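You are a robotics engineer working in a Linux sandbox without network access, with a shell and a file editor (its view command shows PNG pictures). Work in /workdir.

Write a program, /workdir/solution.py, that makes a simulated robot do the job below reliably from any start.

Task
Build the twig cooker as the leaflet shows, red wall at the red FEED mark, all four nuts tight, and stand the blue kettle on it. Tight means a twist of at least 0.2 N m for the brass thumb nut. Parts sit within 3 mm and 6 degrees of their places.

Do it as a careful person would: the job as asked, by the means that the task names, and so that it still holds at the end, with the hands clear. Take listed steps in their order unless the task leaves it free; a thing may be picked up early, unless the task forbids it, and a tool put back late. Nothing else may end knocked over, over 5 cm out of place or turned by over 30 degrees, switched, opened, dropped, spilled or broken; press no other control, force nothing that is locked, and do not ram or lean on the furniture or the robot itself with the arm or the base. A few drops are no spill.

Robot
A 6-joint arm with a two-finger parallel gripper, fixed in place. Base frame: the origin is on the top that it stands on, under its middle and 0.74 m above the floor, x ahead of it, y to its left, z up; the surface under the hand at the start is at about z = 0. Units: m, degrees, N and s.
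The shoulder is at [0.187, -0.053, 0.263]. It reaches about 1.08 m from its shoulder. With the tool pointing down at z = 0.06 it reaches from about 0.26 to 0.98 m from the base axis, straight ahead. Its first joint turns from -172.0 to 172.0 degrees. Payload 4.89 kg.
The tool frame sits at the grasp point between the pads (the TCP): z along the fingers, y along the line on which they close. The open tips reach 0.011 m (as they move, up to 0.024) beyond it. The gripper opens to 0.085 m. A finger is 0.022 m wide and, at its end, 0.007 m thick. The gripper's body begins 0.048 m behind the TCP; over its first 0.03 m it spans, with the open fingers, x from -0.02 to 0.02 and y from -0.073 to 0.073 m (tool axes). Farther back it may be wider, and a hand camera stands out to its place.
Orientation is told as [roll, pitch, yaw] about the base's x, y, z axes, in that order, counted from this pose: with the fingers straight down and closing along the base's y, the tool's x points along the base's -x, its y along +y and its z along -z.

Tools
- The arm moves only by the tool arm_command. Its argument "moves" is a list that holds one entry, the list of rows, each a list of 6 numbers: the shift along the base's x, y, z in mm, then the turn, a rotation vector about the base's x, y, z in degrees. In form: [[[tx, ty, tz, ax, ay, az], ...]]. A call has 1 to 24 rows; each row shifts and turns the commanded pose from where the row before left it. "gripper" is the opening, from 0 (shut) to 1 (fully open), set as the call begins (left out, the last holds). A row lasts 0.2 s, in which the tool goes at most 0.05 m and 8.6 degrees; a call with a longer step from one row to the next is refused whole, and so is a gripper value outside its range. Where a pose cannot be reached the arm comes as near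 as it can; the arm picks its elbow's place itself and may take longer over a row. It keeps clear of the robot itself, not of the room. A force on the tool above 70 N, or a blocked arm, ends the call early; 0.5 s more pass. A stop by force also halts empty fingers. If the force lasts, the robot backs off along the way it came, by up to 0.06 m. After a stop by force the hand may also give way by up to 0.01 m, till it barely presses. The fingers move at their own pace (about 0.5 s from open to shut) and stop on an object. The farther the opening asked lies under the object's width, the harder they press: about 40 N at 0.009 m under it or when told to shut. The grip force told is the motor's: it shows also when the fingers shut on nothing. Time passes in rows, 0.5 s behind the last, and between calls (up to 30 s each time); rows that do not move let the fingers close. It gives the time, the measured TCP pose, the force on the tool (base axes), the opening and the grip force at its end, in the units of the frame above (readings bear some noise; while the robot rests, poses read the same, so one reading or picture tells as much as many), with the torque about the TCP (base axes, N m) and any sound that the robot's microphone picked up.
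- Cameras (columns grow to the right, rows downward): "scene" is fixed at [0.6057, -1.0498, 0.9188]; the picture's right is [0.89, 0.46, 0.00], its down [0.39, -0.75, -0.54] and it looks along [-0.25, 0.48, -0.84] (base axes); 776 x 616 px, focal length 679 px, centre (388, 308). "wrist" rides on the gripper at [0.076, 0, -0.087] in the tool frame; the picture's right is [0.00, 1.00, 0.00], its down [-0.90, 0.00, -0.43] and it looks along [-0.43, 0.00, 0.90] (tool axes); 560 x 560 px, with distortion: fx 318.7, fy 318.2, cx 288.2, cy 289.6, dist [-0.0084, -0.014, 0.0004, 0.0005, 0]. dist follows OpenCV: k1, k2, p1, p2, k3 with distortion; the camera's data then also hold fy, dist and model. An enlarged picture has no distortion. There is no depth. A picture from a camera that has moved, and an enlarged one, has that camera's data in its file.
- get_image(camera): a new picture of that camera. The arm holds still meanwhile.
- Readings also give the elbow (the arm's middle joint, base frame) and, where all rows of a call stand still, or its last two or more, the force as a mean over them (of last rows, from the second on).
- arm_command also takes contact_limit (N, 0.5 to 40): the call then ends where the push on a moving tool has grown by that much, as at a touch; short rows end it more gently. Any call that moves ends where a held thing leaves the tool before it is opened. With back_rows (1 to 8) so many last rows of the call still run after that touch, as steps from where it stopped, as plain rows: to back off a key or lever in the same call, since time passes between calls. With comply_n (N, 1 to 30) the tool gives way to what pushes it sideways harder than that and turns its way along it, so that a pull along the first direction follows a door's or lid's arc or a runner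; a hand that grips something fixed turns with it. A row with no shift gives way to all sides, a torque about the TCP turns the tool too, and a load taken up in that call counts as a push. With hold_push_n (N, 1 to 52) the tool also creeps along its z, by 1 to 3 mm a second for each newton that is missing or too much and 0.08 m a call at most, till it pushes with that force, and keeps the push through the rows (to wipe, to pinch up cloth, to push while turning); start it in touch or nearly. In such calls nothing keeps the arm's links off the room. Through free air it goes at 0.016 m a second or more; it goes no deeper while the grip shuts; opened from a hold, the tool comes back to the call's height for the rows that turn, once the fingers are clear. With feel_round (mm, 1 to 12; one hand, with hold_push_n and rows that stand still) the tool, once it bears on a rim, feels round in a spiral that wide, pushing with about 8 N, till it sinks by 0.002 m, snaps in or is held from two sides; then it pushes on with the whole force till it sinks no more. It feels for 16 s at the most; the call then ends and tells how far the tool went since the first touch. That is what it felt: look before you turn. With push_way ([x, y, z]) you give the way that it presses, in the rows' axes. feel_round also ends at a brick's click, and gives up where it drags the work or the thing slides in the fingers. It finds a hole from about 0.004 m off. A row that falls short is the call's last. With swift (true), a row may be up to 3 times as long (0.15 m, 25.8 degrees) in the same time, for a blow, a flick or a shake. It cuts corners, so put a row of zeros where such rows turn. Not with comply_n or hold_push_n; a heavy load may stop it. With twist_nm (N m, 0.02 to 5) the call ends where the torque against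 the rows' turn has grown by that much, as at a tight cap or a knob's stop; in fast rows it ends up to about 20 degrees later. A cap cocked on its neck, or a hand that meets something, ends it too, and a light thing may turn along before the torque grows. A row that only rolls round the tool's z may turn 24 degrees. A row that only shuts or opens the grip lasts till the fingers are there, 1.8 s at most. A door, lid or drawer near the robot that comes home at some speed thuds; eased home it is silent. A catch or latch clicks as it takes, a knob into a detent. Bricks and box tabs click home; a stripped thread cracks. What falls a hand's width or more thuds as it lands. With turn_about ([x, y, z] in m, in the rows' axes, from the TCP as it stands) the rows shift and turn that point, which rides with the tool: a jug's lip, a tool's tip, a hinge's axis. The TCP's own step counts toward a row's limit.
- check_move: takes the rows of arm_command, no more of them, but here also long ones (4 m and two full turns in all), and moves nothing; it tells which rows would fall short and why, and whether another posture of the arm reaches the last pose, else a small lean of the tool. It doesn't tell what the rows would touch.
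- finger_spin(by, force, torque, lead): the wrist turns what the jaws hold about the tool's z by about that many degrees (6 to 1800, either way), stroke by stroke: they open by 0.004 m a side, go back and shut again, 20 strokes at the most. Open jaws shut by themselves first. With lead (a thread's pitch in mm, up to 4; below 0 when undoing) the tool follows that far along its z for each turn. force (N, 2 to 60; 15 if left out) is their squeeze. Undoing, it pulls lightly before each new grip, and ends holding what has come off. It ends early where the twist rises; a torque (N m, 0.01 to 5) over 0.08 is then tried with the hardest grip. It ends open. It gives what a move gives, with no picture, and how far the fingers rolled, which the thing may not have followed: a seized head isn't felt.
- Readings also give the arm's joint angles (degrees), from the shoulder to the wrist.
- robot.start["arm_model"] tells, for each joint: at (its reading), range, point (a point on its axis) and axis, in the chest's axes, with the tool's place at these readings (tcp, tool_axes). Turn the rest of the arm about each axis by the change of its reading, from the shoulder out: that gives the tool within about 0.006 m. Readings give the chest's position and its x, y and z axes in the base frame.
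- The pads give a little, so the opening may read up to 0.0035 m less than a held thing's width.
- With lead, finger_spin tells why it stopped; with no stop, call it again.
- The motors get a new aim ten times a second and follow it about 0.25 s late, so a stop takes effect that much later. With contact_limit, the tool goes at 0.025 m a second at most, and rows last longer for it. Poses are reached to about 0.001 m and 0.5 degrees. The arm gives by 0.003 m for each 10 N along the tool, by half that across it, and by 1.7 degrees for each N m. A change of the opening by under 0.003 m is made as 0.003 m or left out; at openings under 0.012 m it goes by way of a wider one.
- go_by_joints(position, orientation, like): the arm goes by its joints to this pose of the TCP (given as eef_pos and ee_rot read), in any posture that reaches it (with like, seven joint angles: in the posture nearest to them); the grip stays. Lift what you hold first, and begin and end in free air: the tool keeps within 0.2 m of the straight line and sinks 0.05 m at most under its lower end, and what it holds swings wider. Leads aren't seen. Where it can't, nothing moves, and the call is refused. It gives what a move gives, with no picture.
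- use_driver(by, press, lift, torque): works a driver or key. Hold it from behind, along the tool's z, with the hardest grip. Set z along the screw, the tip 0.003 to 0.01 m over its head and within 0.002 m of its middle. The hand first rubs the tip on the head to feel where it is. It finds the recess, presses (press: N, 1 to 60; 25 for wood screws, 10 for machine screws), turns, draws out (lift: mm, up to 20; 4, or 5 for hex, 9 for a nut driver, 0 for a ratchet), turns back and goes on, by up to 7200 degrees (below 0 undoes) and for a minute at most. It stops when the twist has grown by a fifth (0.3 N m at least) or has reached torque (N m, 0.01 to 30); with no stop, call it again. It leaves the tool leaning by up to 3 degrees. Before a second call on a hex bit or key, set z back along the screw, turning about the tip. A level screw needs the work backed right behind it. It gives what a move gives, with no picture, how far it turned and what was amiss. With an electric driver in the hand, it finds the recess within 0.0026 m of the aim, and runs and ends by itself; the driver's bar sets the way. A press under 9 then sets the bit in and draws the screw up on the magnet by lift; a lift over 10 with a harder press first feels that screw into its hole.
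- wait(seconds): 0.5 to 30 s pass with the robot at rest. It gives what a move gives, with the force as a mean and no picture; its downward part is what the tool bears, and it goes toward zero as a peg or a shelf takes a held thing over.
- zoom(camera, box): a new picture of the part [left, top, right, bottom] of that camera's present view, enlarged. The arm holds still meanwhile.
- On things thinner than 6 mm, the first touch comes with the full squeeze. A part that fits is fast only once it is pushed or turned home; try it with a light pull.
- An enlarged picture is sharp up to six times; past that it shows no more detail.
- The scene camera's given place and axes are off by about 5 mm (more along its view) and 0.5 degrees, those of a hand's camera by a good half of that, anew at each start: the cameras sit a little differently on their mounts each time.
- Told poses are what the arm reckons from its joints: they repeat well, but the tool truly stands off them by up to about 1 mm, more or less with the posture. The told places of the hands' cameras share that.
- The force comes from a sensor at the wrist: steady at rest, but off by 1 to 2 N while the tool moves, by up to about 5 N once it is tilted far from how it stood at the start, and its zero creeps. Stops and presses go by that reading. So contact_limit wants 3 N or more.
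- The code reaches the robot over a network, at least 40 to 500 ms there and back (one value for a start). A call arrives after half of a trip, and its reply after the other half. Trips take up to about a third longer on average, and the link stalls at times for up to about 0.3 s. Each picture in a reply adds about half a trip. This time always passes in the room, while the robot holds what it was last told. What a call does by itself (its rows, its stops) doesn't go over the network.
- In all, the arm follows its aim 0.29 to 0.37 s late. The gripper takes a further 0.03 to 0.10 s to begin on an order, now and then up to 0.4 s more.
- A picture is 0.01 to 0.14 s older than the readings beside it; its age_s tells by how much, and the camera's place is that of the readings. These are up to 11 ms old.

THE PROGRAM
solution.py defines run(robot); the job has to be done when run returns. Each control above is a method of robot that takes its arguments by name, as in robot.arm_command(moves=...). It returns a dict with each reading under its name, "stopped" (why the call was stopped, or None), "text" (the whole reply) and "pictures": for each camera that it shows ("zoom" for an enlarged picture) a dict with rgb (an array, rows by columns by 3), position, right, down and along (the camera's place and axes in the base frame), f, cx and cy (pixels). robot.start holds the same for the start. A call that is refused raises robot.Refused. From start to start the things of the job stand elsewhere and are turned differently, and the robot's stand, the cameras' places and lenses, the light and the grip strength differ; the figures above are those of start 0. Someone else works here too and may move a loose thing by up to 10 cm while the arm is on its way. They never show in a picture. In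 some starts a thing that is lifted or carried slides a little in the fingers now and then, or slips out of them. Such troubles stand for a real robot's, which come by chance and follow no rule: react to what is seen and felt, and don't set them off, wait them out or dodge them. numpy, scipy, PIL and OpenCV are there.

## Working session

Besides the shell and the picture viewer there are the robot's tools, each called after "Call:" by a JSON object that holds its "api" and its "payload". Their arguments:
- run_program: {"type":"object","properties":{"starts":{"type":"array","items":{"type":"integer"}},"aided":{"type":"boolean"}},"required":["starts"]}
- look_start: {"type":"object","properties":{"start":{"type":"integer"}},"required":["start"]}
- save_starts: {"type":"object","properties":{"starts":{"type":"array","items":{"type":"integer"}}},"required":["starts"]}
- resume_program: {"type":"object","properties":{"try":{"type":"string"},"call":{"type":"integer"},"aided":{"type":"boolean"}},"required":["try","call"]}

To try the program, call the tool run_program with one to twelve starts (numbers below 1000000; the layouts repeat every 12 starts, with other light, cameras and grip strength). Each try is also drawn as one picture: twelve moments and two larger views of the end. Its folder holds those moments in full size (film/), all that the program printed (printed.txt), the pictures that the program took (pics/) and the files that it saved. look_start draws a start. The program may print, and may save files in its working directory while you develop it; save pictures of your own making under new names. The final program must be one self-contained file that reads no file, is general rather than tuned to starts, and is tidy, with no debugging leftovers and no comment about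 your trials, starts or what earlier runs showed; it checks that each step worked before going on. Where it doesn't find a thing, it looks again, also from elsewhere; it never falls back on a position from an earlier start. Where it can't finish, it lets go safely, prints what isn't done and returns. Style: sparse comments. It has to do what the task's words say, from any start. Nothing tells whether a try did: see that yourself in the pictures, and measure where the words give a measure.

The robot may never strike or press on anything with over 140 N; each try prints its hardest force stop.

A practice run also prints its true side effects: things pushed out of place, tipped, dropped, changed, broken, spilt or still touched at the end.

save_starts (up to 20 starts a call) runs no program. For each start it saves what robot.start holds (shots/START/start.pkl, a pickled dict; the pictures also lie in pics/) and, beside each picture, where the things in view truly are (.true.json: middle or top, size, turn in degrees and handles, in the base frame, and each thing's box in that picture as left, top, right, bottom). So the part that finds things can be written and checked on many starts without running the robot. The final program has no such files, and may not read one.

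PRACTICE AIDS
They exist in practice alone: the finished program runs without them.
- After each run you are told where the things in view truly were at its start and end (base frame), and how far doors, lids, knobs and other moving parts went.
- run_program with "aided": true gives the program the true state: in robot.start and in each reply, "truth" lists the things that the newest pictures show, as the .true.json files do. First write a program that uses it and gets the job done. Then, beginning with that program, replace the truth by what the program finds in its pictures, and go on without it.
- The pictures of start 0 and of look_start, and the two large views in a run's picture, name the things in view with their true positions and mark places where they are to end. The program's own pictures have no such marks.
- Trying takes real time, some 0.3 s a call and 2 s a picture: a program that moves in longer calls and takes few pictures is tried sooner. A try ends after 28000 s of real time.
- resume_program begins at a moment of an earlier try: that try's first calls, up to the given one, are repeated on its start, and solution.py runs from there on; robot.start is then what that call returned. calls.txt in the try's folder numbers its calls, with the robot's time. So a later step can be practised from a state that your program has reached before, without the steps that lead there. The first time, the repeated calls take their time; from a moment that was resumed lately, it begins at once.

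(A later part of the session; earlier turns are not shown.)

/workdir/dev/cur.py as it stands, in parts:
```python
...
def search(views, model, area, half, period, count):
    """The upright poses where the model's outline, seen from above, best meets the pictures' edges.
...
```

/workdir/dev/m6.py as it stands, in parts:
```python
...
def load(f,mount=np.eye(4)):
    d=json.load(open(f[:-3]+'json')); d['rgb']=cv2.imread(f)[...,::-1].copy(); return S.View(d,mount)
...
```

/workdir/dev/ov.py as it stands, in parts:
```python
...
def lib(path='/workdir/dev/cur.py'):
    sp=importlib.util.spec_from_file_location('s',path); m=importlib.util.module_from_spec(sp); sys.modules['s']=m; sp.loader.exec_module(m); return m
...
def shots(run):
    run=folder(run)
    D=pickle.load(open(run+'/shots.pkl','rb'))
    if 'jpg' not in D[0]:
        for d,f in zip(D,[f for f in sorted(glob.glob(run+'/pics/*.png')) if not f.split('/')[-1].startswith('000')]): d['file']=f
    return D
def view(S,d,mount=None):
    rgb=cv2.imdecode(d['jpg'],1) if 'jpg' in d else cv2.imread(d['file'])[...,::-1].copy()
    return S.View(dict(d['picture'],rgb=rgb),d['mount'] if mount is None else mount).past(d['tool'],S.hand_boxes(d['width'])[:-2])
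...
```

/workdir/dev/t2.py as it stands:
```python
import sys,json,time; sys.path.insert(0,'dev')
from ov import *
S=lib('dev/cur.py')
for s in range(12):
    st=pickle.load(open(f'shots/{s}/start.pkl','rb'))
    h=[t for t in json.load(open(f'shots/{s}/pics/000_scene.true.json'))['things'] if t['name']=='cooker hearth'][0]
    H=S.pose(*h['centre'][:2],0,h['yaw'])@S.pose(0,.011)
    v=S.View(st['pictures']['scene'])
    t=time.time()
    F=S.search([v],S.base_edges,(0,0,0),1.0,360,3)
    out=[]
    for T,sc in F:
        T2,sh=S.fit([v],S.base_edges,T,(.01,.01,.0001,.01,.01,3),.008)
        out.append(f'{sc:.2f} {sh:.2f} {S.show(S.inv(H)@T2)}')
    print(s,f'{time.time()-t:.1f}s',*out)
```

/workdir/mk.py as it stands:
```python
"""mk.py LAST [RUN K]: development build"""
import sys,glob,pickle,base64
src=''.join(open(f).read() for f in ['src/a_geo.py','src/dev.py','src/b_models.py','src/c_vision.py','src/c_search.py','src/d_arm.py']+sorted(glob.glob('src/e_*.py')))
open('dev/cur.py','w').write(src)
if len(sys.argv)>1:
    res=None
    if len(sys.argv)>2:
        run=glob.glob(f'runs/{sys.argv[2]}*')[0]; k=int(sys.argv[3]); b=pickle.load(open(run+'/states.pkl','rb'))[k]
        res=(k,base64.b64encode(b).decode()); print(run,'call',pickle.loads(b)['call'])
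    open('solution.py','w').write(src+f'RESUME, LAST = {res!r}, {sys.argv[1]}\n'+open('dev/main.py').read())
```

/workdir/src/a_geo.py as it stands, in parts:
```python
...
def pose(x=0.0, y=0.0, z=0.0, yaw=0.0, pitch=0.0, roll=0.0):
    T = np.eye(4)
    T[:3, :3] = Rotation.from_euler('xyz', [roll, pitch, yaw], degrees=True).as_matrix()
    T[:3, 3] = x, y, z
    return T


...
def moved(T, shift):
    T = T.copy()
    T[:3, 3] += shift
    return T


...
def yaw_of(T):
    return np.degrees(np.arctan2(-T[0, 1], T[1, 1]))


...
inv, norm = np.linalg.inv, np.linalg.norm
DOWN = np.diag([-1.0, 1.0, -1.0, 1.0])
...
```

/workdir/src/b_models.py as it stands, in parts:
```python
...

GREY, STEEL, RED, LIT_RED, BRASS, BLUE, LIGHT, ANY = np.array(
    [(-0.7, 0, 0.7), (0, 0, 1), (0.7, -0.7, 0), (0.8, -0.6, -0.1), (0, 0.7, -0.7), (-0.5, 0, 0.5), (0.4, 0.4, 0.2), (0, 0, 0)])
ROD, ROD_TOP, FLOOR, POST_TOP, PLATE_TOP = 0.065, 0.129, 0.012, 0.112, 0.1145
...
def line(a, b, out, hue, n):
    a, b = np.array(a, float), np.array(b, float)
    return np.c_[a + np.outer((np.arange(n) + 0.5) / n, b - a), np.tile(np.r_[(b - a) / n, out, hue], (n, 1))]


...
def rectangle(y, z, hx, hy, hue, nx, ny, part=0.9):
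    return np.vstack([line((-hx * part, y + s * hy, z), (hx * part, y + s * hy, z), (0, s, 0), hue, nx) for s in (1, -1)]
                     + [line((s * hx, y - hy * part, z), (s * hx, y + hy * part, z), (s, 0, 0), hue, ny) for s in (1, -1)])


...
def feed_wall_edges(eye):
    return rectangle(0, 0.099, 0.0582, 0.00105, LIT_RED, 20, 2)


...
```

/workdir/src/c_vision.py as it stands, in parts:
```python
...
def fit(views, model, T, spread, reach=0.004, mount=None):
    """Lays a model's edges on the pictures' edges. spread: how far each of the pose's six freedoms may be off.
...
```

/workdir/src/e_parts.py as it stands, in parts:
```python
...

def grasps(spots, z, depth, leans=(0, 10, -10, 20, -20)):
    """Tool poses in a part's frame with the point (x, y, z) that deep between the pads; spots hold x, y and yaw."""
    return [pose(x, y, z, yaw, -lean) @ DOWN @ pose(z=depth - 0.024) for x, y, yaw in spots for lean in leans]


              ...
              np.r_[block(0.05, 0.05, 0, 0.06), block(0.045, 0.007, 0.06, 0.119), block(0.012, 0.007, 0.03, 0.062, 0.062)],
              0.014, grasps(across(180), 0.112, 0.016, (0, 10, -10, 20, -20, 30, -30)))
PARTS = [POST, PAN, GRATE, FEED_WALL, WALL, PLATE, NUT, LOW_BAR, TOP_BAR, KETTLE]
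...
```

```bash
cd /workdir; cat > dev/t5.py <<'E'
import sys,json,time; sys.path.insert(0,'dev')
from ov import *
S=lib()
for s in (0,1,2,3,4,5,7,8,9,10,11):
    D=shots(f'008_start{s}'); V=[view(S,d,D[-1]['mount']) for d in D[6:]]; H=D[-1]['fits'][0][1]
    q=[q for q in json.load(open(f'shots/{s}/pics/000_scene.true.json'))['things'] if q['name']=='feed wall'][0]
    W=S.pose(*q['centre'][:2],.01,q['yaw']); out=[]
    for T,sc in S.search(V,S.feed_wall_edges,S.moved(H,S.UP*.01),(.6,.45),180,4):
        T,sh=S.fit(V,S.feed_wall_edges,T,S.ON_TABLE,.006); d=S.inv(W)@T
        out.append(f'{sc:.2f}/{sh:.2f} {d[0,3]*1000:.0f},{d[1,3]*1000:.0f},{S.yaw_of(d):.0f}')
    print(s,*out,sep='   ')
E
python dev/t5.py
```

```text
0   0.83/0.79 -1,0,-1   0.69/0.66 20,0,-1   0.68/0.61 -23,1,-1   0.57/0.48 46,-1,-1
1   0.77/0.68 -1,-1,-1   0.61/0.57 -22,-1,-1   0.59/0.58 16,-1,-0   0.50/0.39 335,-168,-2
2   0.72/0.81 -0,2,0   0.63/0.68 -21,2,0   0.63/0.66 29,2,1   0.50/0.50 836,-48,87
3   0.88/0.80 -1,1,-0   0.70/0.68 -28,1,-0   0.66/0.59 30,1,-0   0.58/0.56 -51,1,-0
4   0.60/0.55 1,2,1   0.50/0.50 -266,-218,5   0.50/0.55 -328,-166,-85   0.50/0.50 -364,243,-85
5   0.79/0.74 -1,1,-0   0.69/0.62 -26,1,-1   0.67/0.62 23,1,-0   0.54/0.49 -44,2,-3
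7   0.55/0.55 -1,-0,-0   0.50/0.50 -309,-117,-8   0.50/0.55 -358,-52,82   0.48/0.24 13,-163,-8
8   0.69/0.70 -1,1,1   0.54/0.56 -22,1,0   0.51/0.55 22,1,1   0.50/0.36 674,28,-94
9   0.53/0.55 1,3,-0   0.50/0.55 -298,-170,97   0.50/0.50 -234,-221,7   0.48/0.30 175,-168,7
10   0.73/0.76 1,2,-0   0.57/0.61 21,2,-0   0.56/0.61 -19,2,-0   0.50/0.50 -300,-84,-13
11   0.54/0.53 1,1,1   0.50/0.50 808,51,86   0.50/0.50 -257,-195,-4   0.50/0.52 -310,-133,86
```

```bash
cd /workdir; python - <<'E'
def sub(p,a,b):
    s=open(p).read(); assert a in s,(p,a); open(p,'w').write(s.replace(a,b))
sub('src/b_models.py','''GREY, STEEL, RED, LIT_RED, BRASS''','GREY, STEEL, RED, BRASS')
sub('src/b_models.py','(0.8, -0.6, -0.1), ','')
sub('src/b_models.py','''    return rectangle(0, 0.099, 0.0582, 0.00105, LIT_RED, 20, 2)
''','''    top = rectangle(0, 0.099, 0.0582, 0.00105, RED, 20, 2)
    if abs(eye[1]) < 0.03 * eye[2]:
        return top
    ends = [line((s * 0.0582, 0, 0.03), (s * 0.0582, 0, 0.096), (s, 0, 0), RED, 8) for s in (1, -1)]
    return np.vstack([top[top[:, 7] * eye[1] < 0], *ends])
''')
E
python mk.py 11; python dev/t5.py; python dev/t4.py | grep -v '^  '
```

```text
0   0.82/0.89 -1,0,0   0.67/0.51 -12,1,-0   0.66/0.62 20,0,-1   0.53/0.53 41,-0,-2
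1   0.76/0.93 -1,-1,-0   0.59/0.93 -1,-1,-0   0.58/0.92 -1,-1,-0   0.48/0.47 335,-168,-2
2   0.69/0.96 -1,1,-1   0.60/0.72 32,2,0   0.60/0.91 -2,1,-1   0.50/0.56 836,-49,87
3   0.86/0.75 -0,1,-0   0.70/0.68 -28,1,-0   0.66/0.55 28,1,-0   0.58/0.58 -51,1,-0
4   0.59/0.90 1,2,1   0.50/0.47 -266,-218,5   0.50/0.58 -328,-169,-85   0.48/0.56 501,-172,5
5   0.76/0.84 -0,0,0   0.68/0.75 -15,1,-0   0.64/0.83 -0,0,0   0.55/0.51 -47,1,-1
7   0.54/0.91 -0,-0,0   0.50/0.49 -299,-119,-8   0.49/0.67 -359,-57,82   0.45/0.43 -277,-122,-8
8   0.69/0.89 -2,1,1   0.52/0.90 -2,1,1   0.50/0.50 29,1,1   0.49/0.42 296,-204,-9
9   0.53/1.00 1,3,0   0.50/0.67 -298,-174,97   0.49/0.53 -229,-220,7   0.48/0.34 168,-169,7
10   0.70/0.92 -0,2,-1   0.54/0.91 -0,2,-0   0.51/0.69 3,3,-1   0.50/0.49 -299,-84,-13
11   0.54/1.00 0,0,1   0.50/0.48 -257,-195,-4   0.48/0.78 -310,-132,86   0.48/0.56 809,53,86
0 6.4s post:0 post:1 post:1 post:1 pan:2 grate:2 plate:1 nut:83 nut:76 nut:132 nut:1 kettle:1 wall:1 wall:1 wall:1 wall:1 down:1 up:2
1 6.1s post:2 post:2 post:2 post:2 pan:3 grate:3 plate:3 nut:101 nut:48 nut:3 nut:163 kettle:3 wall:2 wall:2 wall:2 wall:2 down:3 up:3
2 6.0s post:1 post:1 post:1 post:2 pan:1 grate:1 plate:1 nut:72 nut:1 nut:191 nut:154 kettle:1 wall:1 wall:3 wall:3 wall:2 down:0 up:0
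3 5.7s post:1 post:0 post:1 post:0 pan:0 grate:1 plate:2 nut:2 nut:91 nut:150 nut:325 kettle:1 wall:1 wall:1 wall:1 wall:1 down:1 up:0
4 5.5s post:1 post:1 post:1 post:1 pan:1 grate:1 plate:1 nut:97 nut:1 nut:164 nut:259 kettle:1 wall:2 wall:2 wall:2 wall:2 down:1 up:1
5 5.7s post:1 post:1 post:1 post:1 pan:1 grate:1 plate:1 nut:49 nut:1 nut:89 nut:73 kettle:1 wall:0 wall:1 wall:0 wall:1 down:1 up:1
7 5.2s post:1 post:2 post:1 post:2 pan:1 grate:2 plate:2 nut:53 nut:2 nut:247 nut:222 kettle:1 wall:1 wall:1 wall:0 wall:0 down:2 up:1
8 5.7s post:2 post:3 post:2 post:2 pan:2 grate:1 plate:2 nut:2 nut:74 nut:134 nut:210 kettle:3 wall:2 wall:1 wall:2 wall:2 down:2 up:2
9 5.5s post:1 post:1 post:1 post:1 pan:2 grate:1 plate:2 nut:78 nut:139 nut:1 nut:221 kettle:1 wall:3 wall:2 wall:2 wall:2 down:1 up:2
10 5.4s post:1 post:1 post:1 post:1 pan:1 grate:1 plate:1 nut:0 nut:53 nut:60 nut:200 kettle:1 wall:2 wall:3 wall:2 wall:2 down:2 up:2
the kettle is out of reach
11 6.1s post:1 post:2 post:2 post:1 pan:1 grate:1 plate:1 nut:138 nut:1 nut:197 nut:77 kettle:1 wall:0 wall:1 wall:3 wall:1 down:1 up:1
```

```bash
cd /workdir; python - <<'E'
def sub(p,a,b):
    s=open(p).read(); assert a in s,(p,a); open(p,'w').write(s.replace(a,b))
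sub('src/b_models.py','(0.7, -0.7, 0)','(0.45, -0.9, 0.45)')
sub('src/e_parts.py','''def grasps(spots, z, depth, leans=(0, 10, -10, 20, -20)):''','''def grasps(spots, z, depth, leans=(0, 10, -10, 20, -20), rolls=(0,)):''')
sub('src/e_parts.py','''    return [pose(x, y, z, yaw, -lean) @ DOWN @ pose(z=depth - 0.024) for x, y, yaw in spots for lean in leans]''','''    return [pose(x, y, z, yaw, 0, roll) @ pose(pitch=-lean) @ DOWN @ pose(z=depth - 0.024)
            for x, y, yaw in spots for lean in leans for roll in rolls]''')
sub('src/e_parts.py','(0, 10, -10, 20, -20, 30, -30)))','(0, 10, -10, 20, -20, 30, -30), (0, 12, -12, 24, -24)))')
E
python mk.py 11; python dev/t5.py; python dev/t2.py 2>&1 | tail -1; python dev/t4.py | grep -o 'kettle:[0-9.]*$\|reach' | tr '\n' ' '
```

```text
0   0.76/0.87 -1,0,0   0.61/0.51 -13,1,-0   0.59/0.87 -1,0,0   0.47/0.51 44,-0,-2
1   0.67/0.94 -1,-1,-0   0.52/0.94 -1,-1,-0   0.50/0.94 -1,-1,-0   0.37/0.40 45,-2,-1
2   0.62/0.96 -1,1,-1   0.52/0.91 -2,1,-1   0.52/0.80 14,1,-1   0.40/0.47 -41,1,-1
3   0.80/0.72 -0,1,-0   0.67/0.64 -28,1,-0   0.63/0.53 23,1,-0   0.55/0.55 -48,1,-0
4   0.55/0.92 1,2,0   0.39/0.47 22,3,0   0.39/0.44 -32,2,1   0.35/0.29 199,-69,0
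5   0.65/0.91 -1,0,0   0.58/0.74 -10,1,0   0.53/0.91 -0,0,0   0.47/0.47 -50,1,-1
7   0.51/0.91 -0,-0,0   0.39/0.93 -0,-0,0   0.39/0.91 -1,-0,0   0.33/0.26 169,-65,-1
8   0.67/0.92 -2,1,1   0.49/0.73 -7,1,1   0.47/0.49 32,1,0   0.36/0.46 -43,0,1
9   0.52/1.00 1,3,0   0.41/0.44 38,2,-2   0.41/0.26 9,-21,4   0.39/1.00 1,3,0
10   0.61/0.92 -0,2,-1   0.46/0.90 0,2,-1   0.45/0.90 -0,2,-0   0.34/0.41 38,2,-1
11   0.54/1.00 0,0,1   0.41/1.00 0,0,1   0.40/1.00 0,0,1   0.39/0.31 259,-65,21
TypeError: 'float' object is not iterable
kettle:3.89 kettle:1.2 kettle:0.79 kettle:0.8 kettle:1.3 kettle:0.7 kettle:0.31 kettle:5.24 kettle:3.77 kettle:8.9 kettle:3.85 
```

```bash
cd /workdir; sed -i 's/(0,0,0),1.0,360,3)/np.eye(4),(1,1),360,2)/' dev/t2.py; python dev/t2.py | cut -c1-130; python mk.py 11
```

```text
0 1.0s 0.94 1.00 (8.62 10.69 0.02 | 0.00 -0.00 0.37) 0.60 0.59 (10.11 -175.53 0.00 | -0.00 0.00 -179.40)
1 0.9s 0.97 1.00 (-13.93 5.48 -0.01 | -0.00 0.00 0.07) 0.58 1.00 (-13.89 5.48 -0.01 | -0.00 0.00 0.04)
2 0.9s 0.96 1.00 (9.46 10.23 0.02 | 0.00 -0.00 -0.18) 0.56 0.56 (8.97 -176.02 0.00 | -0.00 0.00 179.97)
3 0.9s 0.96 0.98 (-1.48 1.17 -0.02 | -0.00 0.00 0.70) 0.57 0.56 (0.96 -184.78 -0.00 | 0.00 -0.00 -179.22)
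4 0.9s 0.92 0.96 (-7.60 -8.33 -0.00 | -0.00 0.00 0.13) 0.59 0.95 (-7.69 -8.32 -0.00 | -0.00 0.00 0.20)
5 0.9s 0.97 1.00 (0.84 -3.85 -0.00 | 0.00 -0.00 0.57) 0.61 0.61 (1.99 -189.80 -0.00 | -0.00 0.00 -179.80)
6 1.0s 0.97 1.00 (1.66 -0.30 -0.00 | -0.00 -0.00 -0.31) 0.57 0.60 (0.09 -186.35 0.00 | -0.00 0.00 179.38)
7 0.9s 0.97 0.98 (-15.97 -6.53 -0.02 | -0.00 0.00 0.09) 0.57 0.98 (-15.89 -6.53 -0.02 | -0.00 0.00 0.03)
8 0.9s 0.99 1.00 (-3.69 3.22 0.01 | 0.00 0.00 0.10) 0.57 1.00 (-3.63 3.22 0.01 | 0.00 0.00 0.04)
9 0.8s 0.94 1.00 (-4.06 -11.29 -0.00 | -0.00 0.00 -0.36) 0.60 1.00 (-4.14 -11.29 -0.00 | -0.00 0.00 -0.29)
10 0.9s 0.93 0.97 (-10.78 -9.21 -0.00 | 0.00 0.00 -0.55) 0.56 0.56 (-12.66 -195.36 -0.00 | -0.00 -0.00 179.30)
11 1.0s 0.98 1.00 (4.33 -9.96 -0.01 | -0.00 -0.00 -0.13) 0.56 0.56 (4.19 -195.92 -0.00 | -0.00 0.00 -179.95)
```

Call:
{"api": "run_program", "payload": {"starts": [12,15,6]}}

```text
start 12: the program ran to its end; ended at 537 s after 288 calls; force stops 0; side effects: none; picture: runs/009_start12/film.png
truly, at the start (base frame, m): cooker hearth middle [0.278, -0.517, 0.065], turned 85.0 degrees; grooved post middle [0.353, -0.955, 0.062], turned 62.0 degrees; grooved post middle [0.377, -0.911, 0.062], turned 62.0 degrees; grooved post middle [0.292, -0.922, 0.062], turned 62.0 degrees; grooved post middle [0.315, -0.878, 0.062], turned 62.0 degrees; feed wall middle [0.393, -0.727, 0.06], turned 86.0 degrees; vented wall middle [0.343, -0.723, 0.06], turned 86.0 degrees; vented wall middle [0.293, -0.719, 0.06], turned 86.0 degrees; vented wall middle [0.243, -0.715, 0.06], turned 86.0 degrees; ash pan middle [0.446, -0.292, 0.012], turned 84.0 degrees; fire grate middle [0.448, -0.118, 0.014], turned 95.0 degrees; top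 plate middle [0.239, -0.276, 0.01], turned 87.0 degrees; pot bar middle [0.493, -0.735, 0.022], turned 86.0 degrees; pot bar middle [0.444, -0.731, 0.022], turned 86.0 degrees; blue billy kettle middle [0.198, -0.107, 0.06], turned 167.0 degrees; brass thumb nut middle [0.503, -0.608, 0.009], turned 83.0 degrees
truly, at the end (base frame, m): cooker hearth middle [0.278, -0.517, 0.065], turned 85.0 degrees; grooved post middle [0.326, -0.587, 0.062], turned -5.0 degrees; grooved post middle [0.337, -0.457, 0.062], turned 85.0 degrees; grooved post middle [0.207, -0.446, 0.062], turned -5.0 degrees; grooved post middle [0.197, -0.576, 0.062], turned 86.0 degrees; feed wall middle [0.331, -0.523, 0.062], turned 85.0 degrees; vented wall middle [0.272, -0.451, 0.062], turned 176.0 degrees; vented wall middle [0.262, -0.581, 0.062], turned 175.0 degrees; vented wall middle [0.201, -0.512, 0.062], turned 86.0 degrees; ash pan middle [0.402, -0.235, 0.012], turned 83.0 degrees; fire grate middle [0.266, -0.517, 0.026], turned 85.0 degrees; top plate middle [0.267, -0.516, 0.123], turned 85.0 degrees; pot bar middle [0.492, -0.735, 0.022], turned 86.0 degrees; pot bar middle [0.443, -0.731, 0.022], turned 86.0 degrees; blue billy kettle middle [0.198, -0.107, 0.06], turned 167.0 degrees; brass thumb nut middle [0.503, -0.608, 0.009], turned 83.0 degrees

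start 15: the program ran to its end; ended at 501 s after 287 calls; force stops 0; side effects: none; picture: runs/009_start15/film.png
truly, at the start (base frame, m): cooker hearth middle [0.554, 0.098, 0.065], turned 47.0 degrees; grooved post middle [0.33, -0.225, 0.062], turned 49.0 degrees; grooved post middle [0.362, -0.187, 0.062], turned 49.0 degrees; grooved post middle [0.276, -0.179, 0.062], turned 49.0 degrees; grooved post middle [0.309, -0.141, 0.062], turned 49.0 degrees; feed wall middle [0.419, -0.069, 0.06], turned 37.0 degrees; vented wall middle [0.389, -0.029, 0.06], turned 37.0 degrees; vented wall middle [0.359, 0.011, 0.06], turned 37.0 degrees; vented wall middle [0.329, 0.051, 0.06], turned 37.0 degrees; ash pan middle [0.821, 0.166, 0.012], turned 49.0 degrees; fire grate middle [0.872, 0.338, 0.014], turned 20.0 degrees; top plate middle [0.66, 0.303, 0.01], turned 48.0 degrees; pot bar middle [0.48, -0.15, 0.022], turned 37.0 degrees; pot bar middle [0.45, -0.11, 0.022], turned 37.0 degrees; blue billy kettle middle [0.728, 0.491, 0.06], turned 135.0 degrees; brass thumb nut middle [0.606, -0.088, 0.009], turned 35.0 degrees
truly, at the end (base frame, m): cooker hearth middle [0.554, 0.098, 0.065], turned 47.0 degrees; grooved post middle [0.638, 0.108, 0.062], turned 135.0 degrees; grooved post middle [0.548, 0.014, 0.062], turned 48.0 degrees; grooved post middle [0.454, 0.103, 0.062], turned 136.0 degrees; grooved post middle [0.544, 0.197, 0.062], turned 135.0 degrees; feed wall middle [0.592, 0.061, 0.062], turned 47.0 degrees; vented wall middle [0.59, 0.153, 0.062], turned -43.0 degrees; vented wall middle [0.501, 0.058, 0.062], turned -43.0 degrees; vented wall middle [0.499, 0.15, 0.062], turned 47.0 degrees; ash pan middle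 [0.546, 0.105, 0.024], turned 19.0 degrees; fire grate middle [0.546, 0.105, 0.044], turned 46.0 degrees; top plate middle [0.546, 0.106, 0.122], turned 46.0 degrees; pot bar middle [0.48, -0.15, 0.022], turned 37.0 degrees; pot bar middle [0.45, -0.11, 0.022], turned 37.0 degrees; blue billy kettle middle [0.728, 0.491, 0.06], turned 135.0 degrees; brass thumb nut middle [0.606, -0.088, 0.009], turned 35.0 degrees

start 6: the program ran to its end; ended at 521 s after 307 calls; force stops 0; side effects: none; picture: runs/009_start6/film.png
truly, at the start (base frame, m): cooker hearth middle [0.324, -0.52, 0.065], turned 97.0 degrees; grooved post middle [0.37, -0.939, 0.062], turned 72.0 degrees; grooved post middle [0.385, -0.891, 0.062], turned 72.0 degrees; grooved post middle [0.303, -0.918, 0.062], turned 72.0 degrees; grooved post middle [0.318, -0.87, 0.062], turned 72.0 degrees; feed wall middle [0.398, -0.741, 0.06], turned 97.0 degrees; vented wall middle [0.349, -0.747, 0.06], turned 97.0 degrees; vented wall middle [0.299, -0.753, 0.06], turned 97.0 degrees; vented wall middle [0.249, -0.76, 0.06], turned 97.0 degrees; ash pan middle [0.462, -0.314, 0.012], turned 85.0 degrees; fire grate middle [0.416, -0.128, 0.014], turned 83.0 degrees; top plate middle [0.239, -0.307, 0.01], turned 107.0 degrees; pot bar middle [0.499, -0.729, 0.022], turned 97.0 degrees; pot bar middle [0.449, -0.735, 0.022], turned 97.0 degrees; blue billy kettle middle [0.24, -0.138, 0.06], turned 179.0 degrees; brass thumb nut middle [0.472, -0.601, 0.009], turned 88.0 degrees
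truly, at the end (base frame, m): cooker hearth middle [0.324, -0.52, 0.065], turned 97.0 degrees; grooved post middle [0.385, -0.579, 0.062], turned 6.0 degrees; grooved post middle [0.37, -0.449, 0.062], turned 96.0 degrees; grooved post middle [0.24, -0.464, 0.062], turned 98.0 degrees; grooved post middle [0.256, -0.593, 0.062], turned 99.0 degrees; feed wall middle [0.378, -0.515, 0.062], turned 97.0 degrees; vented wall middle [0.306, -0.456, 0.062], turned -173.0 degrees; vented wall middle [0.321, -0.585, 0.062], turned -174.0 degrees; vented wall middle [0.249, -0.529, 0.062], turned 97.0 degrees; ash pan middle [0.314, -0.521, 0.024], turned 55.0 degrees; fire grate middle [0.313, -0.521, 0.044], turned 97.0 degrees; top plate middle [0.313, -0.521, 0.122], turned -173.0 degrees; pot bar middle [0.498, -0.729, 0.022], turned 97.0 degrees; pot bar middle [0.449, -0.735, 0.022], turned 97.0 degrees; blue billy kettle middle [0.24, -0.138, 0.06], turned 179.0 degrees; brass thumb nut middle [0.472, -0.601, 0.009], turned 88.0 degrees
```

```bash
cd /workdir; grep -v 'send\|spot\|>> arm_command stopped' runs/009_start12/log.txt | cut -c1-210 | head -150
```

```text
[14 28s] fit hearth (265.60 -516.25 0.39 | 0.11 0.06 85.56) 0.93 shot 5 (1.11 -0.32 1.44 | -0.26 0.03 -0.57)
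[23 45s] CHECKPOINT 0
[23 45s] plan post 2.94 (2.21 -0.00 92.69 | 180.00 16.00 -0.00) (-65.00 65.00 12.00 | 0.00 0.00 0.00) (-79.49638358946677, 0.7606193524464911, 37.93714782725906) (-89.12078130289403, 0.41571914461778414, 5.0780
[25 55s] fit post_edges (314.83 -877.18 12.03 | 0.00 0.00 61.97) 1.0 shot 10 
[28 59s] fit post_edges (314.48 -877.98 11.63 | 0.00 0.00 61.98) 1.0 shot 11 
[29 61s]    >> arm_command mean force: [0.37, -0.7, 0.44]
[29 61s] hold vs nominal (-0.82 0.28 1.25 | 0.03 -0.10 0.11)
[31 63s] fit held_post_edges (313.76 -877.25 41.20 | -0.05 -0.03 62.24) 0.95 shot 12 in hand (-0.30 -0.75 0.82 | -0.09 -0.07 -0.13)
[35 71s] fit hearth (264.92 -515.85 0.24 | 0.12 0.06 85.71) 0.98 shot 13 (0.35 0.71 -0.15 | 0.00 0.00 0.14)
[36 71s] fit held_post_edges (194.43 -576.75 148.77 | 0.20 0.24 85.64) 0.99 shot 14 in hand (-0.34 -0.69 1.51 | 0.05 0.06 -0.19)
[37 73s] lined up 1 [-0.255   0.1181  0.339 ] [-0.2005  0.2193 -0.0588]
[38 73s] fit held_post_edges (196.42 -576.14 134.53 | -0.22 -0.26 85.77) 0.99 shot 15 in hand (-0.22 0.14 -0.24 | -0.17 0.10 -0.10)
[39 78s] bottom (-65.31 65.04 120.36 | -0.20 -0.22 0.06)
[42 88s] bottom (-65.38 64.93 10.47 | -0.20 -0.12 0.06)
[43 90s]    >> arm_command mean force: [-0.54, -0.06, 0.51]
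[45 91s] fit post_edges (196.09 -575.18 12.35 | 0.11 0.06 85.48) 0.92 shot 16 placed (-64.15 64.77 11.77 | 0.00 -0.00 -0.08)
[45 91s] CHECKPOINT 1
[45 91s] plan post 5.1 (0.00 3.00 92.42 | 180.00 22.00 90.00) (65.00 65.00 12.00 | 0.00 0.00 -90.00) (-89.01882818036879, 0.7836851026948292, -58.82438761691592) (-86.82904478168895, 0.26948264720771165, 7.0141
[47 96s] fit post_edges (290.91 -921.34 11.72 | 0.00 0.00 62.05) 1.0 shot 17 
[50 100s] fit post_edges (291.95 -921.91 11.52 | 0.00 0.00 62.18) 1.0 shot 18 
[51 102s]    >> arm_command mean force: [0.05, -0.23, -0.13]
[51 102s] hold vs nominal (-0.98 -0.07 0.69 | -0.16 0.30 0.11)
[53 104s] fit held_post_edges (291.38 -922.55 40.99 | 0.13 0.31 62.20) 0.95 shot 19 in hand (-0.39 0.21 0.68 | 0.03 0.43 -0.03)
[57 112s] fit hearth (265.44 -515.79 0.51 | 0.12 0.06 85.53) 0.89 shot 20 (0.44 0.20 0.12 | 0.00 0.00 -0.04)
[58 112s] fit held_post_edges (204.82 -446.36 149.95 | 0.57 0.05 -4.32) 0.95 shot 21 in hand (-1.11 -0.64 0.57 | -0.12 0.57 -0.19)
[63 122s] lined up 5 [-0.0169 -0.2737  0.8477] [ 0.1698 -0.0448 -0.0814]
[64 122s] fit held_post_edges (205.88 -445.48 133.19 | -0.17 0.19 -4.35) 0.99 shot 22 in hand (0.67 0.03 0.16 | 0.04 0.06 -0.02)
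[65 127s] bottom (65.21 65.41 120.24 | -0.07 0.03 -89.92)
[68 137s] bottom (64.97 65.08 11.25 | -0.17 0.03 -89.92)
[69 138s]    >> arm_command mean force: [0.38, -0.73, 0.31]
[71 140s] fit post_edges (205.92 -445.83 12.26 | -0.06 0.11 -4.31) 0.88 shot 23 placed (65.58 64.98 11.80 | -0.00 0.00 -89.87)
[71 140s] CHECKPOINT 2
[71 140s] plan post 7.64 (3.76 -0.00 92.06 | 180.00 28.00 -0.00) (65.00 -65.00 12.00 | 0.00 0.00 0.00) (-73.92108895482625, 0.7858722620338734, 40.69417181798639) (-67.54582146027525, 0.33225931330664216, 24.06
[73 145s] fit post_edges (376.42 -910.09 12.06 | 0.00 0.00 62.12) 1.0 shot 24 
[76 150s] fit post_edges (376.38 -910.64 12.06 | 0.00 0.00 62.08) 0.92 shot 25 
[77 152s]    >> arm_command mean force: [0.09, -0.74, 0.66]
[77 152s] hold vs nominal (-0.40 -0.66 0.52 | 0.21 0.00 -0.16)
[79 154s] fit held_post_edges (376.35 -910.72 41.69 | -0.14 -0.20 62.08) 0.95 shot 26 in hand (-0.38 -0.53 1.02 | 0.09 0.10 -0.09)
[83 162s] fit hearth (265.59 -516.52 0.59 | 0.12 0.06 85.56) 0.95 shot 27 (-0.28 -0.01 0.20 | 0.00 0.00 0.00)
[84 162s] fit held_post_edges (334.92 -457.21 149.29 | 0.38 0.20 85.09) 0.87 shot 28 in hand (0.28 -0.22 0.60 | 0.53 -0.20 0.01)
[87 168s] lined up 3 [-0.1147 -0.1391 -0.2653] [-0.2544  0.1101 -0.0114]
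[88 168s] fit held_post_edges (335.95 -456.15 135.31 | -0.29 -0.02 85.83) 0.92 shot 29 in hand (0.06 -0.17 -0.97 | -0.40 -0.19 -0.07)
[89 173s] bottom (65.27 -65.27 120.77 | -0.09 -0.26 0.01)
[92 183s] bottom (64.91 -65.41 11.47 | -0.09 -0.16 0.01)
[93 185s]    >> arm_command mean force: [0.33, -0.43, -0.45]
[95 186s] fit post_edges (336.18 -456.10 12.14 | 0.11 0.06 85.99) 0.92 shot 30 placed (65.42 -65.68 11.95 | 0.00 -0.00 0.43)
[95 186s] CHECKPOINT 3
[95 186s] plan post 14.85 (5.14 -0.00 91.13 | 180.00 40.00 -0.00) (-65.00 -65.00 12.00 | 0.00 0.00 -90.00) (-74.20086733449534, 0.7983420097781463, 36.54608432046676) (-65.04589165036265, 0.6329927816730718, 12
[97 192s] fit post_edges (352.48 -954.38 12.05 | -0.00 0.00 62.16) 1.0 shot 31 
[100 196s] fit post_edges (352.51 -954.51 12.17 | 0.00 0.00 61.64) 0.96 shot 32 
[101 198s]    >> arm_command mean force: [-0.02, -2.02, 0.51]
[101 198s] hold vs nominal (0.44 -0.01 -0.37 | 0.43 0.10 0.51)
[103 200s] fit held_post_edges (352.83 -952.87 41.53 | 0.05 -1.20 62.21) 0.93 shot 33 in hand (0.09 -0.41 0.53 | 0.09 1.30 0.03)
[107 208s] fit hearth (265.28 -515.77 0.78 | 0.12 0.05 85.56) 0.96 shot 34 (0.45 0.36 0.39 | 0.00 -0.00 -0.01)
[108 208s] fit held_post_edges (325.02 -584.13 149.85 | 0.40 0.27 -4.67) 0.95 shot 35 in hand (-0.01 -0.77 0.21 | 0.31 -0.07 0.11)
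[116 223s] lined up 7 [0.3027 0.1287 0.3057] [ 0.2192 -0.1732  0.2594]
[117 223s] fit held_post_edges (325.74 -586.29 134.58 | -0.15 -0.15 -4.12) 0.88 shot 36 in hand (0.41 0.07 -0.06 | -0.25 0.02 0.08)
[118 228s] bottom (-65.30 -65.24 120.08 | 0.15 -0.14 -89.78)
[121 237s] bottom (-64.92 -65.03 11.68 | 0.15 -0.14 -89.78)
[122 239s]    >> arm_command mean force: [1.07, -1.68, 1.72]
[124 241s] fit post_edges (325.79 -586.38 12.08 | -0.06 0.11 -4.23) 0.92 shot 37 placed (-65.28 -65.40 11.75 | 0.00 0.00 -89.79)
[124 241s] CHECKPOINT 4
[124 241s] plan ash pan 7.46 (39.60 -39.60 31.00 | 180.00 0.00 45.00) (0.00 0.00 12.00 | 0.00 0.00 -30.00) (-46.53120839830014, 0.3803562628887267, 3.1317171805921142) (-76.29678199310189, 0.4537778044480318, 3
[127 250s] fit pan_edges (445.65 -292.17 -0.22 | -0.00 -0.00 85.32) 1.0 shot 38 
[130 255s] fit pan_edges (445.65 -292.17 -0.22 | -0.00 -0.00 85.32) 0.0 shot 39 
[131 257s]    >> arm_command mean force: [0.17, -0.8, 0.7]
[131 257s] hold vs nominal (0.57 0.03 -0.38 | 0.10 0.00 -0.12)
[133 259s] fit pan_edges (445.87 -292.51 29.60 | -0.07 -0.07 85.20) 0.0 shot 40 in hand (0.00 -0.00 0.00 | 0.00 0.00 0.00)
[137 268s] fit hearth (266.06 -516.23 0.31 | 0.11 0.06 85.53) 0.36 shot 41 (0.05 -0.45 -0.08 | 0.00 -0.00 -0.03)
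[138 268s] fit pan_edges (266.65 -515.49 32.09 | 0.14 0.28 55.30) 0.0 shot 42 in hand (0.00 0.00 0.00 | 0.00 0.00 0.00)
[142 276s] lined up 4 [ 0.2853  0.1381 -0.2026] [ 0.1053 -0.1582 -0.2361]
[143 276s] fit pan_edges (265.44 -515.29 15.92 | 0.44 -0.74 55.78) 0.05 shot 43 in hand (0.53 0.03 1.17 | -0.51 0.93 0.01)
[144 279s] bottom (-0.61 -0.36 12.40 | 0.07 0.18 -29.76)
[145 282s] bottom (-0.72 -0.19 4.70 | 0.07 0.18 -29.76)
[146 283s]    >> arm_command mean force: [0.36, -0.18, 1.1]
[148 286s] fit pan_edges (265.63 -516.24 12.39 | 0.07 0.11 55.56) 0.0 shot 44 placed (0.00 0.00 12.00 | 0.00 0.00 -30.00)
[148 286s] CHECKPOINT 5
[148 286s] plan grate 0.18 (0.00 0.00 37.00 | 180.00 0.00 15.00) (0.00 0.00 30.00 | 0.00 0.00 0.00) (-36.37106860450467, 0.2818183258587002, 33.53791121687438) (-82.16753217926663, 0.4417169730431884, -2.731222
[150 291s] fit grate_edges (447.62 -117.79 -0.14 | 0.00 0.00 95.16) 0.96 shot 45 
[153 296s] fit grate_edges (447.48 -117.55 -0.23 | -0.00 0.00 95.11) 0.91 shot 46 
[154 298s]    >> arm_command mean force: [-0.32, -0.04, 0.99]
[154 298s] hold vs nominal (0.51 -0.37 0.73 | 0.00 -0.20 -0.01)
[156 300s] fit grate_edges (447.71 -117.80 30.13 | 0.09 0.14 95.07) 0.95 shot 47 in hand (0.13 -0.10 0.57 | 0.12 -0.31 0.03)
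[160 309s] fit hearth (266.06 -516.05 0.37 | 0.11 0.06 85.59) 0.87 shot 48 (0.23 -0.44 -0.02 | 0.00 -0.00 0.03)
[161 309s] fit grate_edges (265.27 -516.56 55.97 | 0.09 0.46 85.57) 0.93 shot 49 in hand (-0.01 -0.35 0.43 | 0.11 -0.32 0.03)
[162 312s] lined up 1 [ 0.2173 -0.0476 -0.2091] [ 0.0683  0.0383 -0.0363]
[163 312s] fit grate_edges (265.20 -516.21 42.08 | 0.07 0.41 85.58) 0.95 shot 50 in hand (0.19 -0.20 0.52 | 0.07 -0.28 0.02)
[164 316s] bottom (0.12 0.33 30.81 | -0.04 0.07 0.04)
[165 320s] bottom (-0.06 0.19 17.01 | -0.04 0.07 0.04)
[166 321s]    >> arm_command mean force: [0.39, -1.41, 0.59]
[168 324s] fit grate_edges (265.26 -516.50 12.05 | 0.11 0.06 85.65) 0.99 shot 51 placed (-0.29 0.35 11.66 | 0.00 -0.00 0.09)
[168 324s] CHECKPOINT 6
[168 324s] plan vented wall 0.06 (0.00 0.00 95.00 | 180.00 0.00 -0.00) (0.00 65.00 12.00 | 0.00 0.00 0.00) (-86.30356600220368, 0.6312224548699495, 7.688552159716077) (-89.15852164584037, 0.42189917380093167, 5
[170 327s] fit wall_edges (241.15 -714.78 10.34 | 0.00 0.00 85.82) 1.0 shot 52 
[173 331s] fit wall_edges (241.59 -714.57 10.31 | 0.00 0.00 85.82) 0.95 shot 53 
[174 333s]    >> arm_command mean force: [2.91, -0.45, 0.92]
[174 333s] hold vs nominal (0.43 -0.05 0.29 | 0.90 0.10 -0.21)
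[176 335s] fit wall_edges (241.02 -713.98 40.16 | -0.27 -0.47 85.86) 0.97 shot 54 in hand (-0.21 0.14 -0.45 | 0.03 0.57 -0.26)
[180 342s] fit hearth (265.70 -516.02 0.53 | 0.11 0.06 85.61) 0.8 shot 55 (0.24 -0.08 0.14 | -0.00 -0.00 0.04)
[181 342s] fit wall_edges (200.24 -510.21 133.04 | 0.04 -0.18 85.78) 1.0 shot 56 in hand (0.65 -0.56 -0.34 | -0.16 0.28 -0.18)
[185 350s] lined up 4 [ 0.1541 -0.0357  0.3199] [-0.0637 -0.0812 -0.0362]
[186 350s] fit wall_edges (200.44 -509.99 117.55 | 0.04 -0.24 85.76) 1.0 shot 57 in hand (0.77 -0.59 -0.35 | -0.16 0.24 -0.16)
[187 354s] bottom (-0.14 65.44 102.88 | 0.09 0.04 0.04)
[189 363s] bottom (-0.55 65.23 12.18 | 0.09 0.04 0.04)
[190 364s]    >> arm_command mean force: [0.33, -0.25, 0.73]
[192 366s] fit wall_edges (199.89 -511.44 12.40 | 0.11 0.06 85.85) 1.0 shot 58 placed (-0.30 65.91 11.87 | -0.00 -0.00 0.29)
[192 366s] CHECKPOINT 7
[192 366s] plan vented wall 0.45 (0.00 0.00 95.00 | 180.00 0.00 -0.00) (-65.00 0.00 12.00 | 0.00 0.00 90.00) (-82.42675788615148, 0.6491661301637787, 11.917071079255813) (-83.47532779889579, 0.5072823654255232,
[194 369s] fit wall_edges (290.87 -718.70 10.39 | 0.00 0.00 85.80) 1.0 shot 59 
[197 374s] fit wall_edges (290.77 -718.30 10.38 | 0.00 0.00 85.78) 0.95 shot 60 
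[198 376s]    >> arm_command mean force: [1.96, -0.96, 0.76]
[198 376s] hold vs nominal (-0.05 -0.63 0.02 | 0.30 0.10 0.12)
[200 378s] fit wall_edges (290.75 -717.74 40.43 | -0.03 -0.31 86.12) 0.95 shot 61 in hand (0.32 -0.46 -0.33 | -0.13 0.31 -0.12)
[204 386s] fit hearth (265.67 -516.40 0.32 | 0.12 0.06 85.60) 0.83 shot 62 (-0.14 -0.08 -0.08 | 0.00 -0.00 0.04)
[205 386s] fit wall_edges (260.68 -581.11 132.56 | 0.04 -0.35 175.73) 1.0 shot 63 in hand (-0.56 0.16 -0.06 | 0.04 0.15 -0.23)
[210 395s] lined up 5 [ 0.1314  0.1306 -0.1446] [-0.0638 -0.0812  0.0638]
[211 395s] fit wall_edges (260.19 -580.95 117.30 | 0.10 -0.32 175.78) 1.0 shot 64 in hand (0.09 0.36 0.31 | 0.10 0.12 -0.28)
[212 400s] bottom (-65.26 -0.35 103.74 | 0.04 0.01 89.94)
[214 408s] bottom (-65.73 0.06 12.14 | 0.04 0.11 89.94)
[215 409s]    >> arm_command mean force: [0.22, -0.07, 0.67]
[217 411s] fit wall_edges (260.54 -581.21 12.41 | 0.06 -0.11 175.68) 1.0 shot 65 placed (-65.17 0.05 11.96 | -0.00 -0.00 90.12)
[217 411s] CHECKPOINT 8
[217 411s] plan vented wall 0.46 (0.00 0.00 95.00 | 180.00 0.00 -0.00) (65.00 0.00 12.00 | 0.00 0.00 90.00) (-78.73000628841274, 0.6691159949694185, 15.49073160912748) (-80.50095121933145, 0.3895175703526542, -
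[219 416s] fit wall_edges (342.37 -722.72 10.21 | 0.00 -0.00 85.84) 1.0 shot 66 
[222 420s] fit wall_edges (342.43 -722.54 10.24 | 0.00 0.00 85.84) 0.85 shot 67 
[223 422s]    >> arm_command mean force: [0.44, -0.93, 0.51]
[223 422s] hold vs nominal (0.28 0.21 0.86 | 0.00 -0.10 -0.14)
[225 424s] fit wall_edges (342.03 -721.28 40.74 | -0.09 -0.39 86.01) 0.92 shot 68 in hand (0.56 -0.31 0.16 | -0.09 0.29 -0.21)
[229 432s] fit hearth (266.18 -516.02 0.45 | 0.11 0.06 85.59) 0.84 shot 69 (0.27 -0.56 0.06 | 0.00 -0.00 0.03)
[230 432s] fit wall_edges (270.55 -450.85 131.39 | 0.13 -0.04 175.90) 0.96 shot 70 in hand (-0.19 0.48 0.51 | 0.13 0.04 -0.30)
[232 436s] lined up 2 [-0.2437 -0.1329 -0.2739] [-0.0483  0.1182 -0.0363]
[233 436s] fit wall_edges (271.22 -451.19 117.26 | 0.08 0.14 175.85) 1.0 shot 71 in hand (-0.08 0.26 0.34 | 0.08 -0.14 -0.25)
[234 441s] bottom (64.96 -0.06 103.97 | -0.06 0.11 90.04)
[236 449s] bottom (65.04 -0.04 12.57 | -0.06 0.11 90.04)
[237 450s]    >> arm_command mean force: [0.43, -0.69, 0.42]
[239 452s] fit wall_edges (270.70 -450.92 12.26 | 0.06 -0.11 175.85) 1.0 shot 72 placed (65.51 -0.00 11.93 | 0.00 -0.00 90.29)
[239 452s] CHECKPOINT 9
[239 452s] plan feed wall 0.19 (0.00 0.00 95.00 | 180.00 0.00 -0.00) (0.00 -65.00 12.00 | 0.00 0.00 0.00) (-75.17493957506704, 0.6929431772781622, 18.879024221997813) (-75.69537073820115, 0.47963423293090734, 1
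[241 456s] fit feed_wall_edges (391.93 -726.38 10.39 | -0.00 0.00 85.90) 1.0 shot 73 
[244 461s] fit feed_wall_edges (392.11 -726.47 10.13 | -0.00 0.00 85.82) 1.0 shot 74 
[245 463s]    >> arm_command mean force: [0.2, -0.85, 0.08]
[245 463s] hold vs nominal (-0.47 -0.06 0.37 | -0.00 -0.00 0.08)
[247 465s] fit feed_wall_edges (392.10 -724.20 41.85 | -0.10 -0.80 85.88) 0.86 shot 75 in hand (0.57 -0.40 -1.34 | -0.10 0.80 0.02)
[251 472s] fit hearth (265.77 -516.44 0.46 | 0.11 0.06 85.63) 0.81 shot 76 (-0.18 -0.19 0.07 | 0.00 -0.00 0.07)
[252 472s] fit feed_wall_edges (330.09 -519.56 134.31 | -0.14 -1.08 85.49) 0.71 shot 77 in hand (0.53 -0.54 -1.69 | -0.14 1.08 -0.09)
[258 483s] lined up 6 [-0.1796  0.0687 -0.3386] [-0.1478  0.1262  0.1638]
[259 483s] fit feed_wall_edges (330.58 -518.95 119.38 | -0.11 -1.23 85.48) 0.75 shot 78 in hand (0.49 -0.40 -1.76 | -0.11 1.13 -0.08)
[260 488s] bottom (-0.02 -65.29 103.14 | -0.11 -0.16 -0.16)
[262 496s] bottom (-0.17 -65.78 12.24 | -0.11 -0.06 -0.16)
[263 497s]    >> arm_command mean force: [-1.21, -1.19, 0.04]
```

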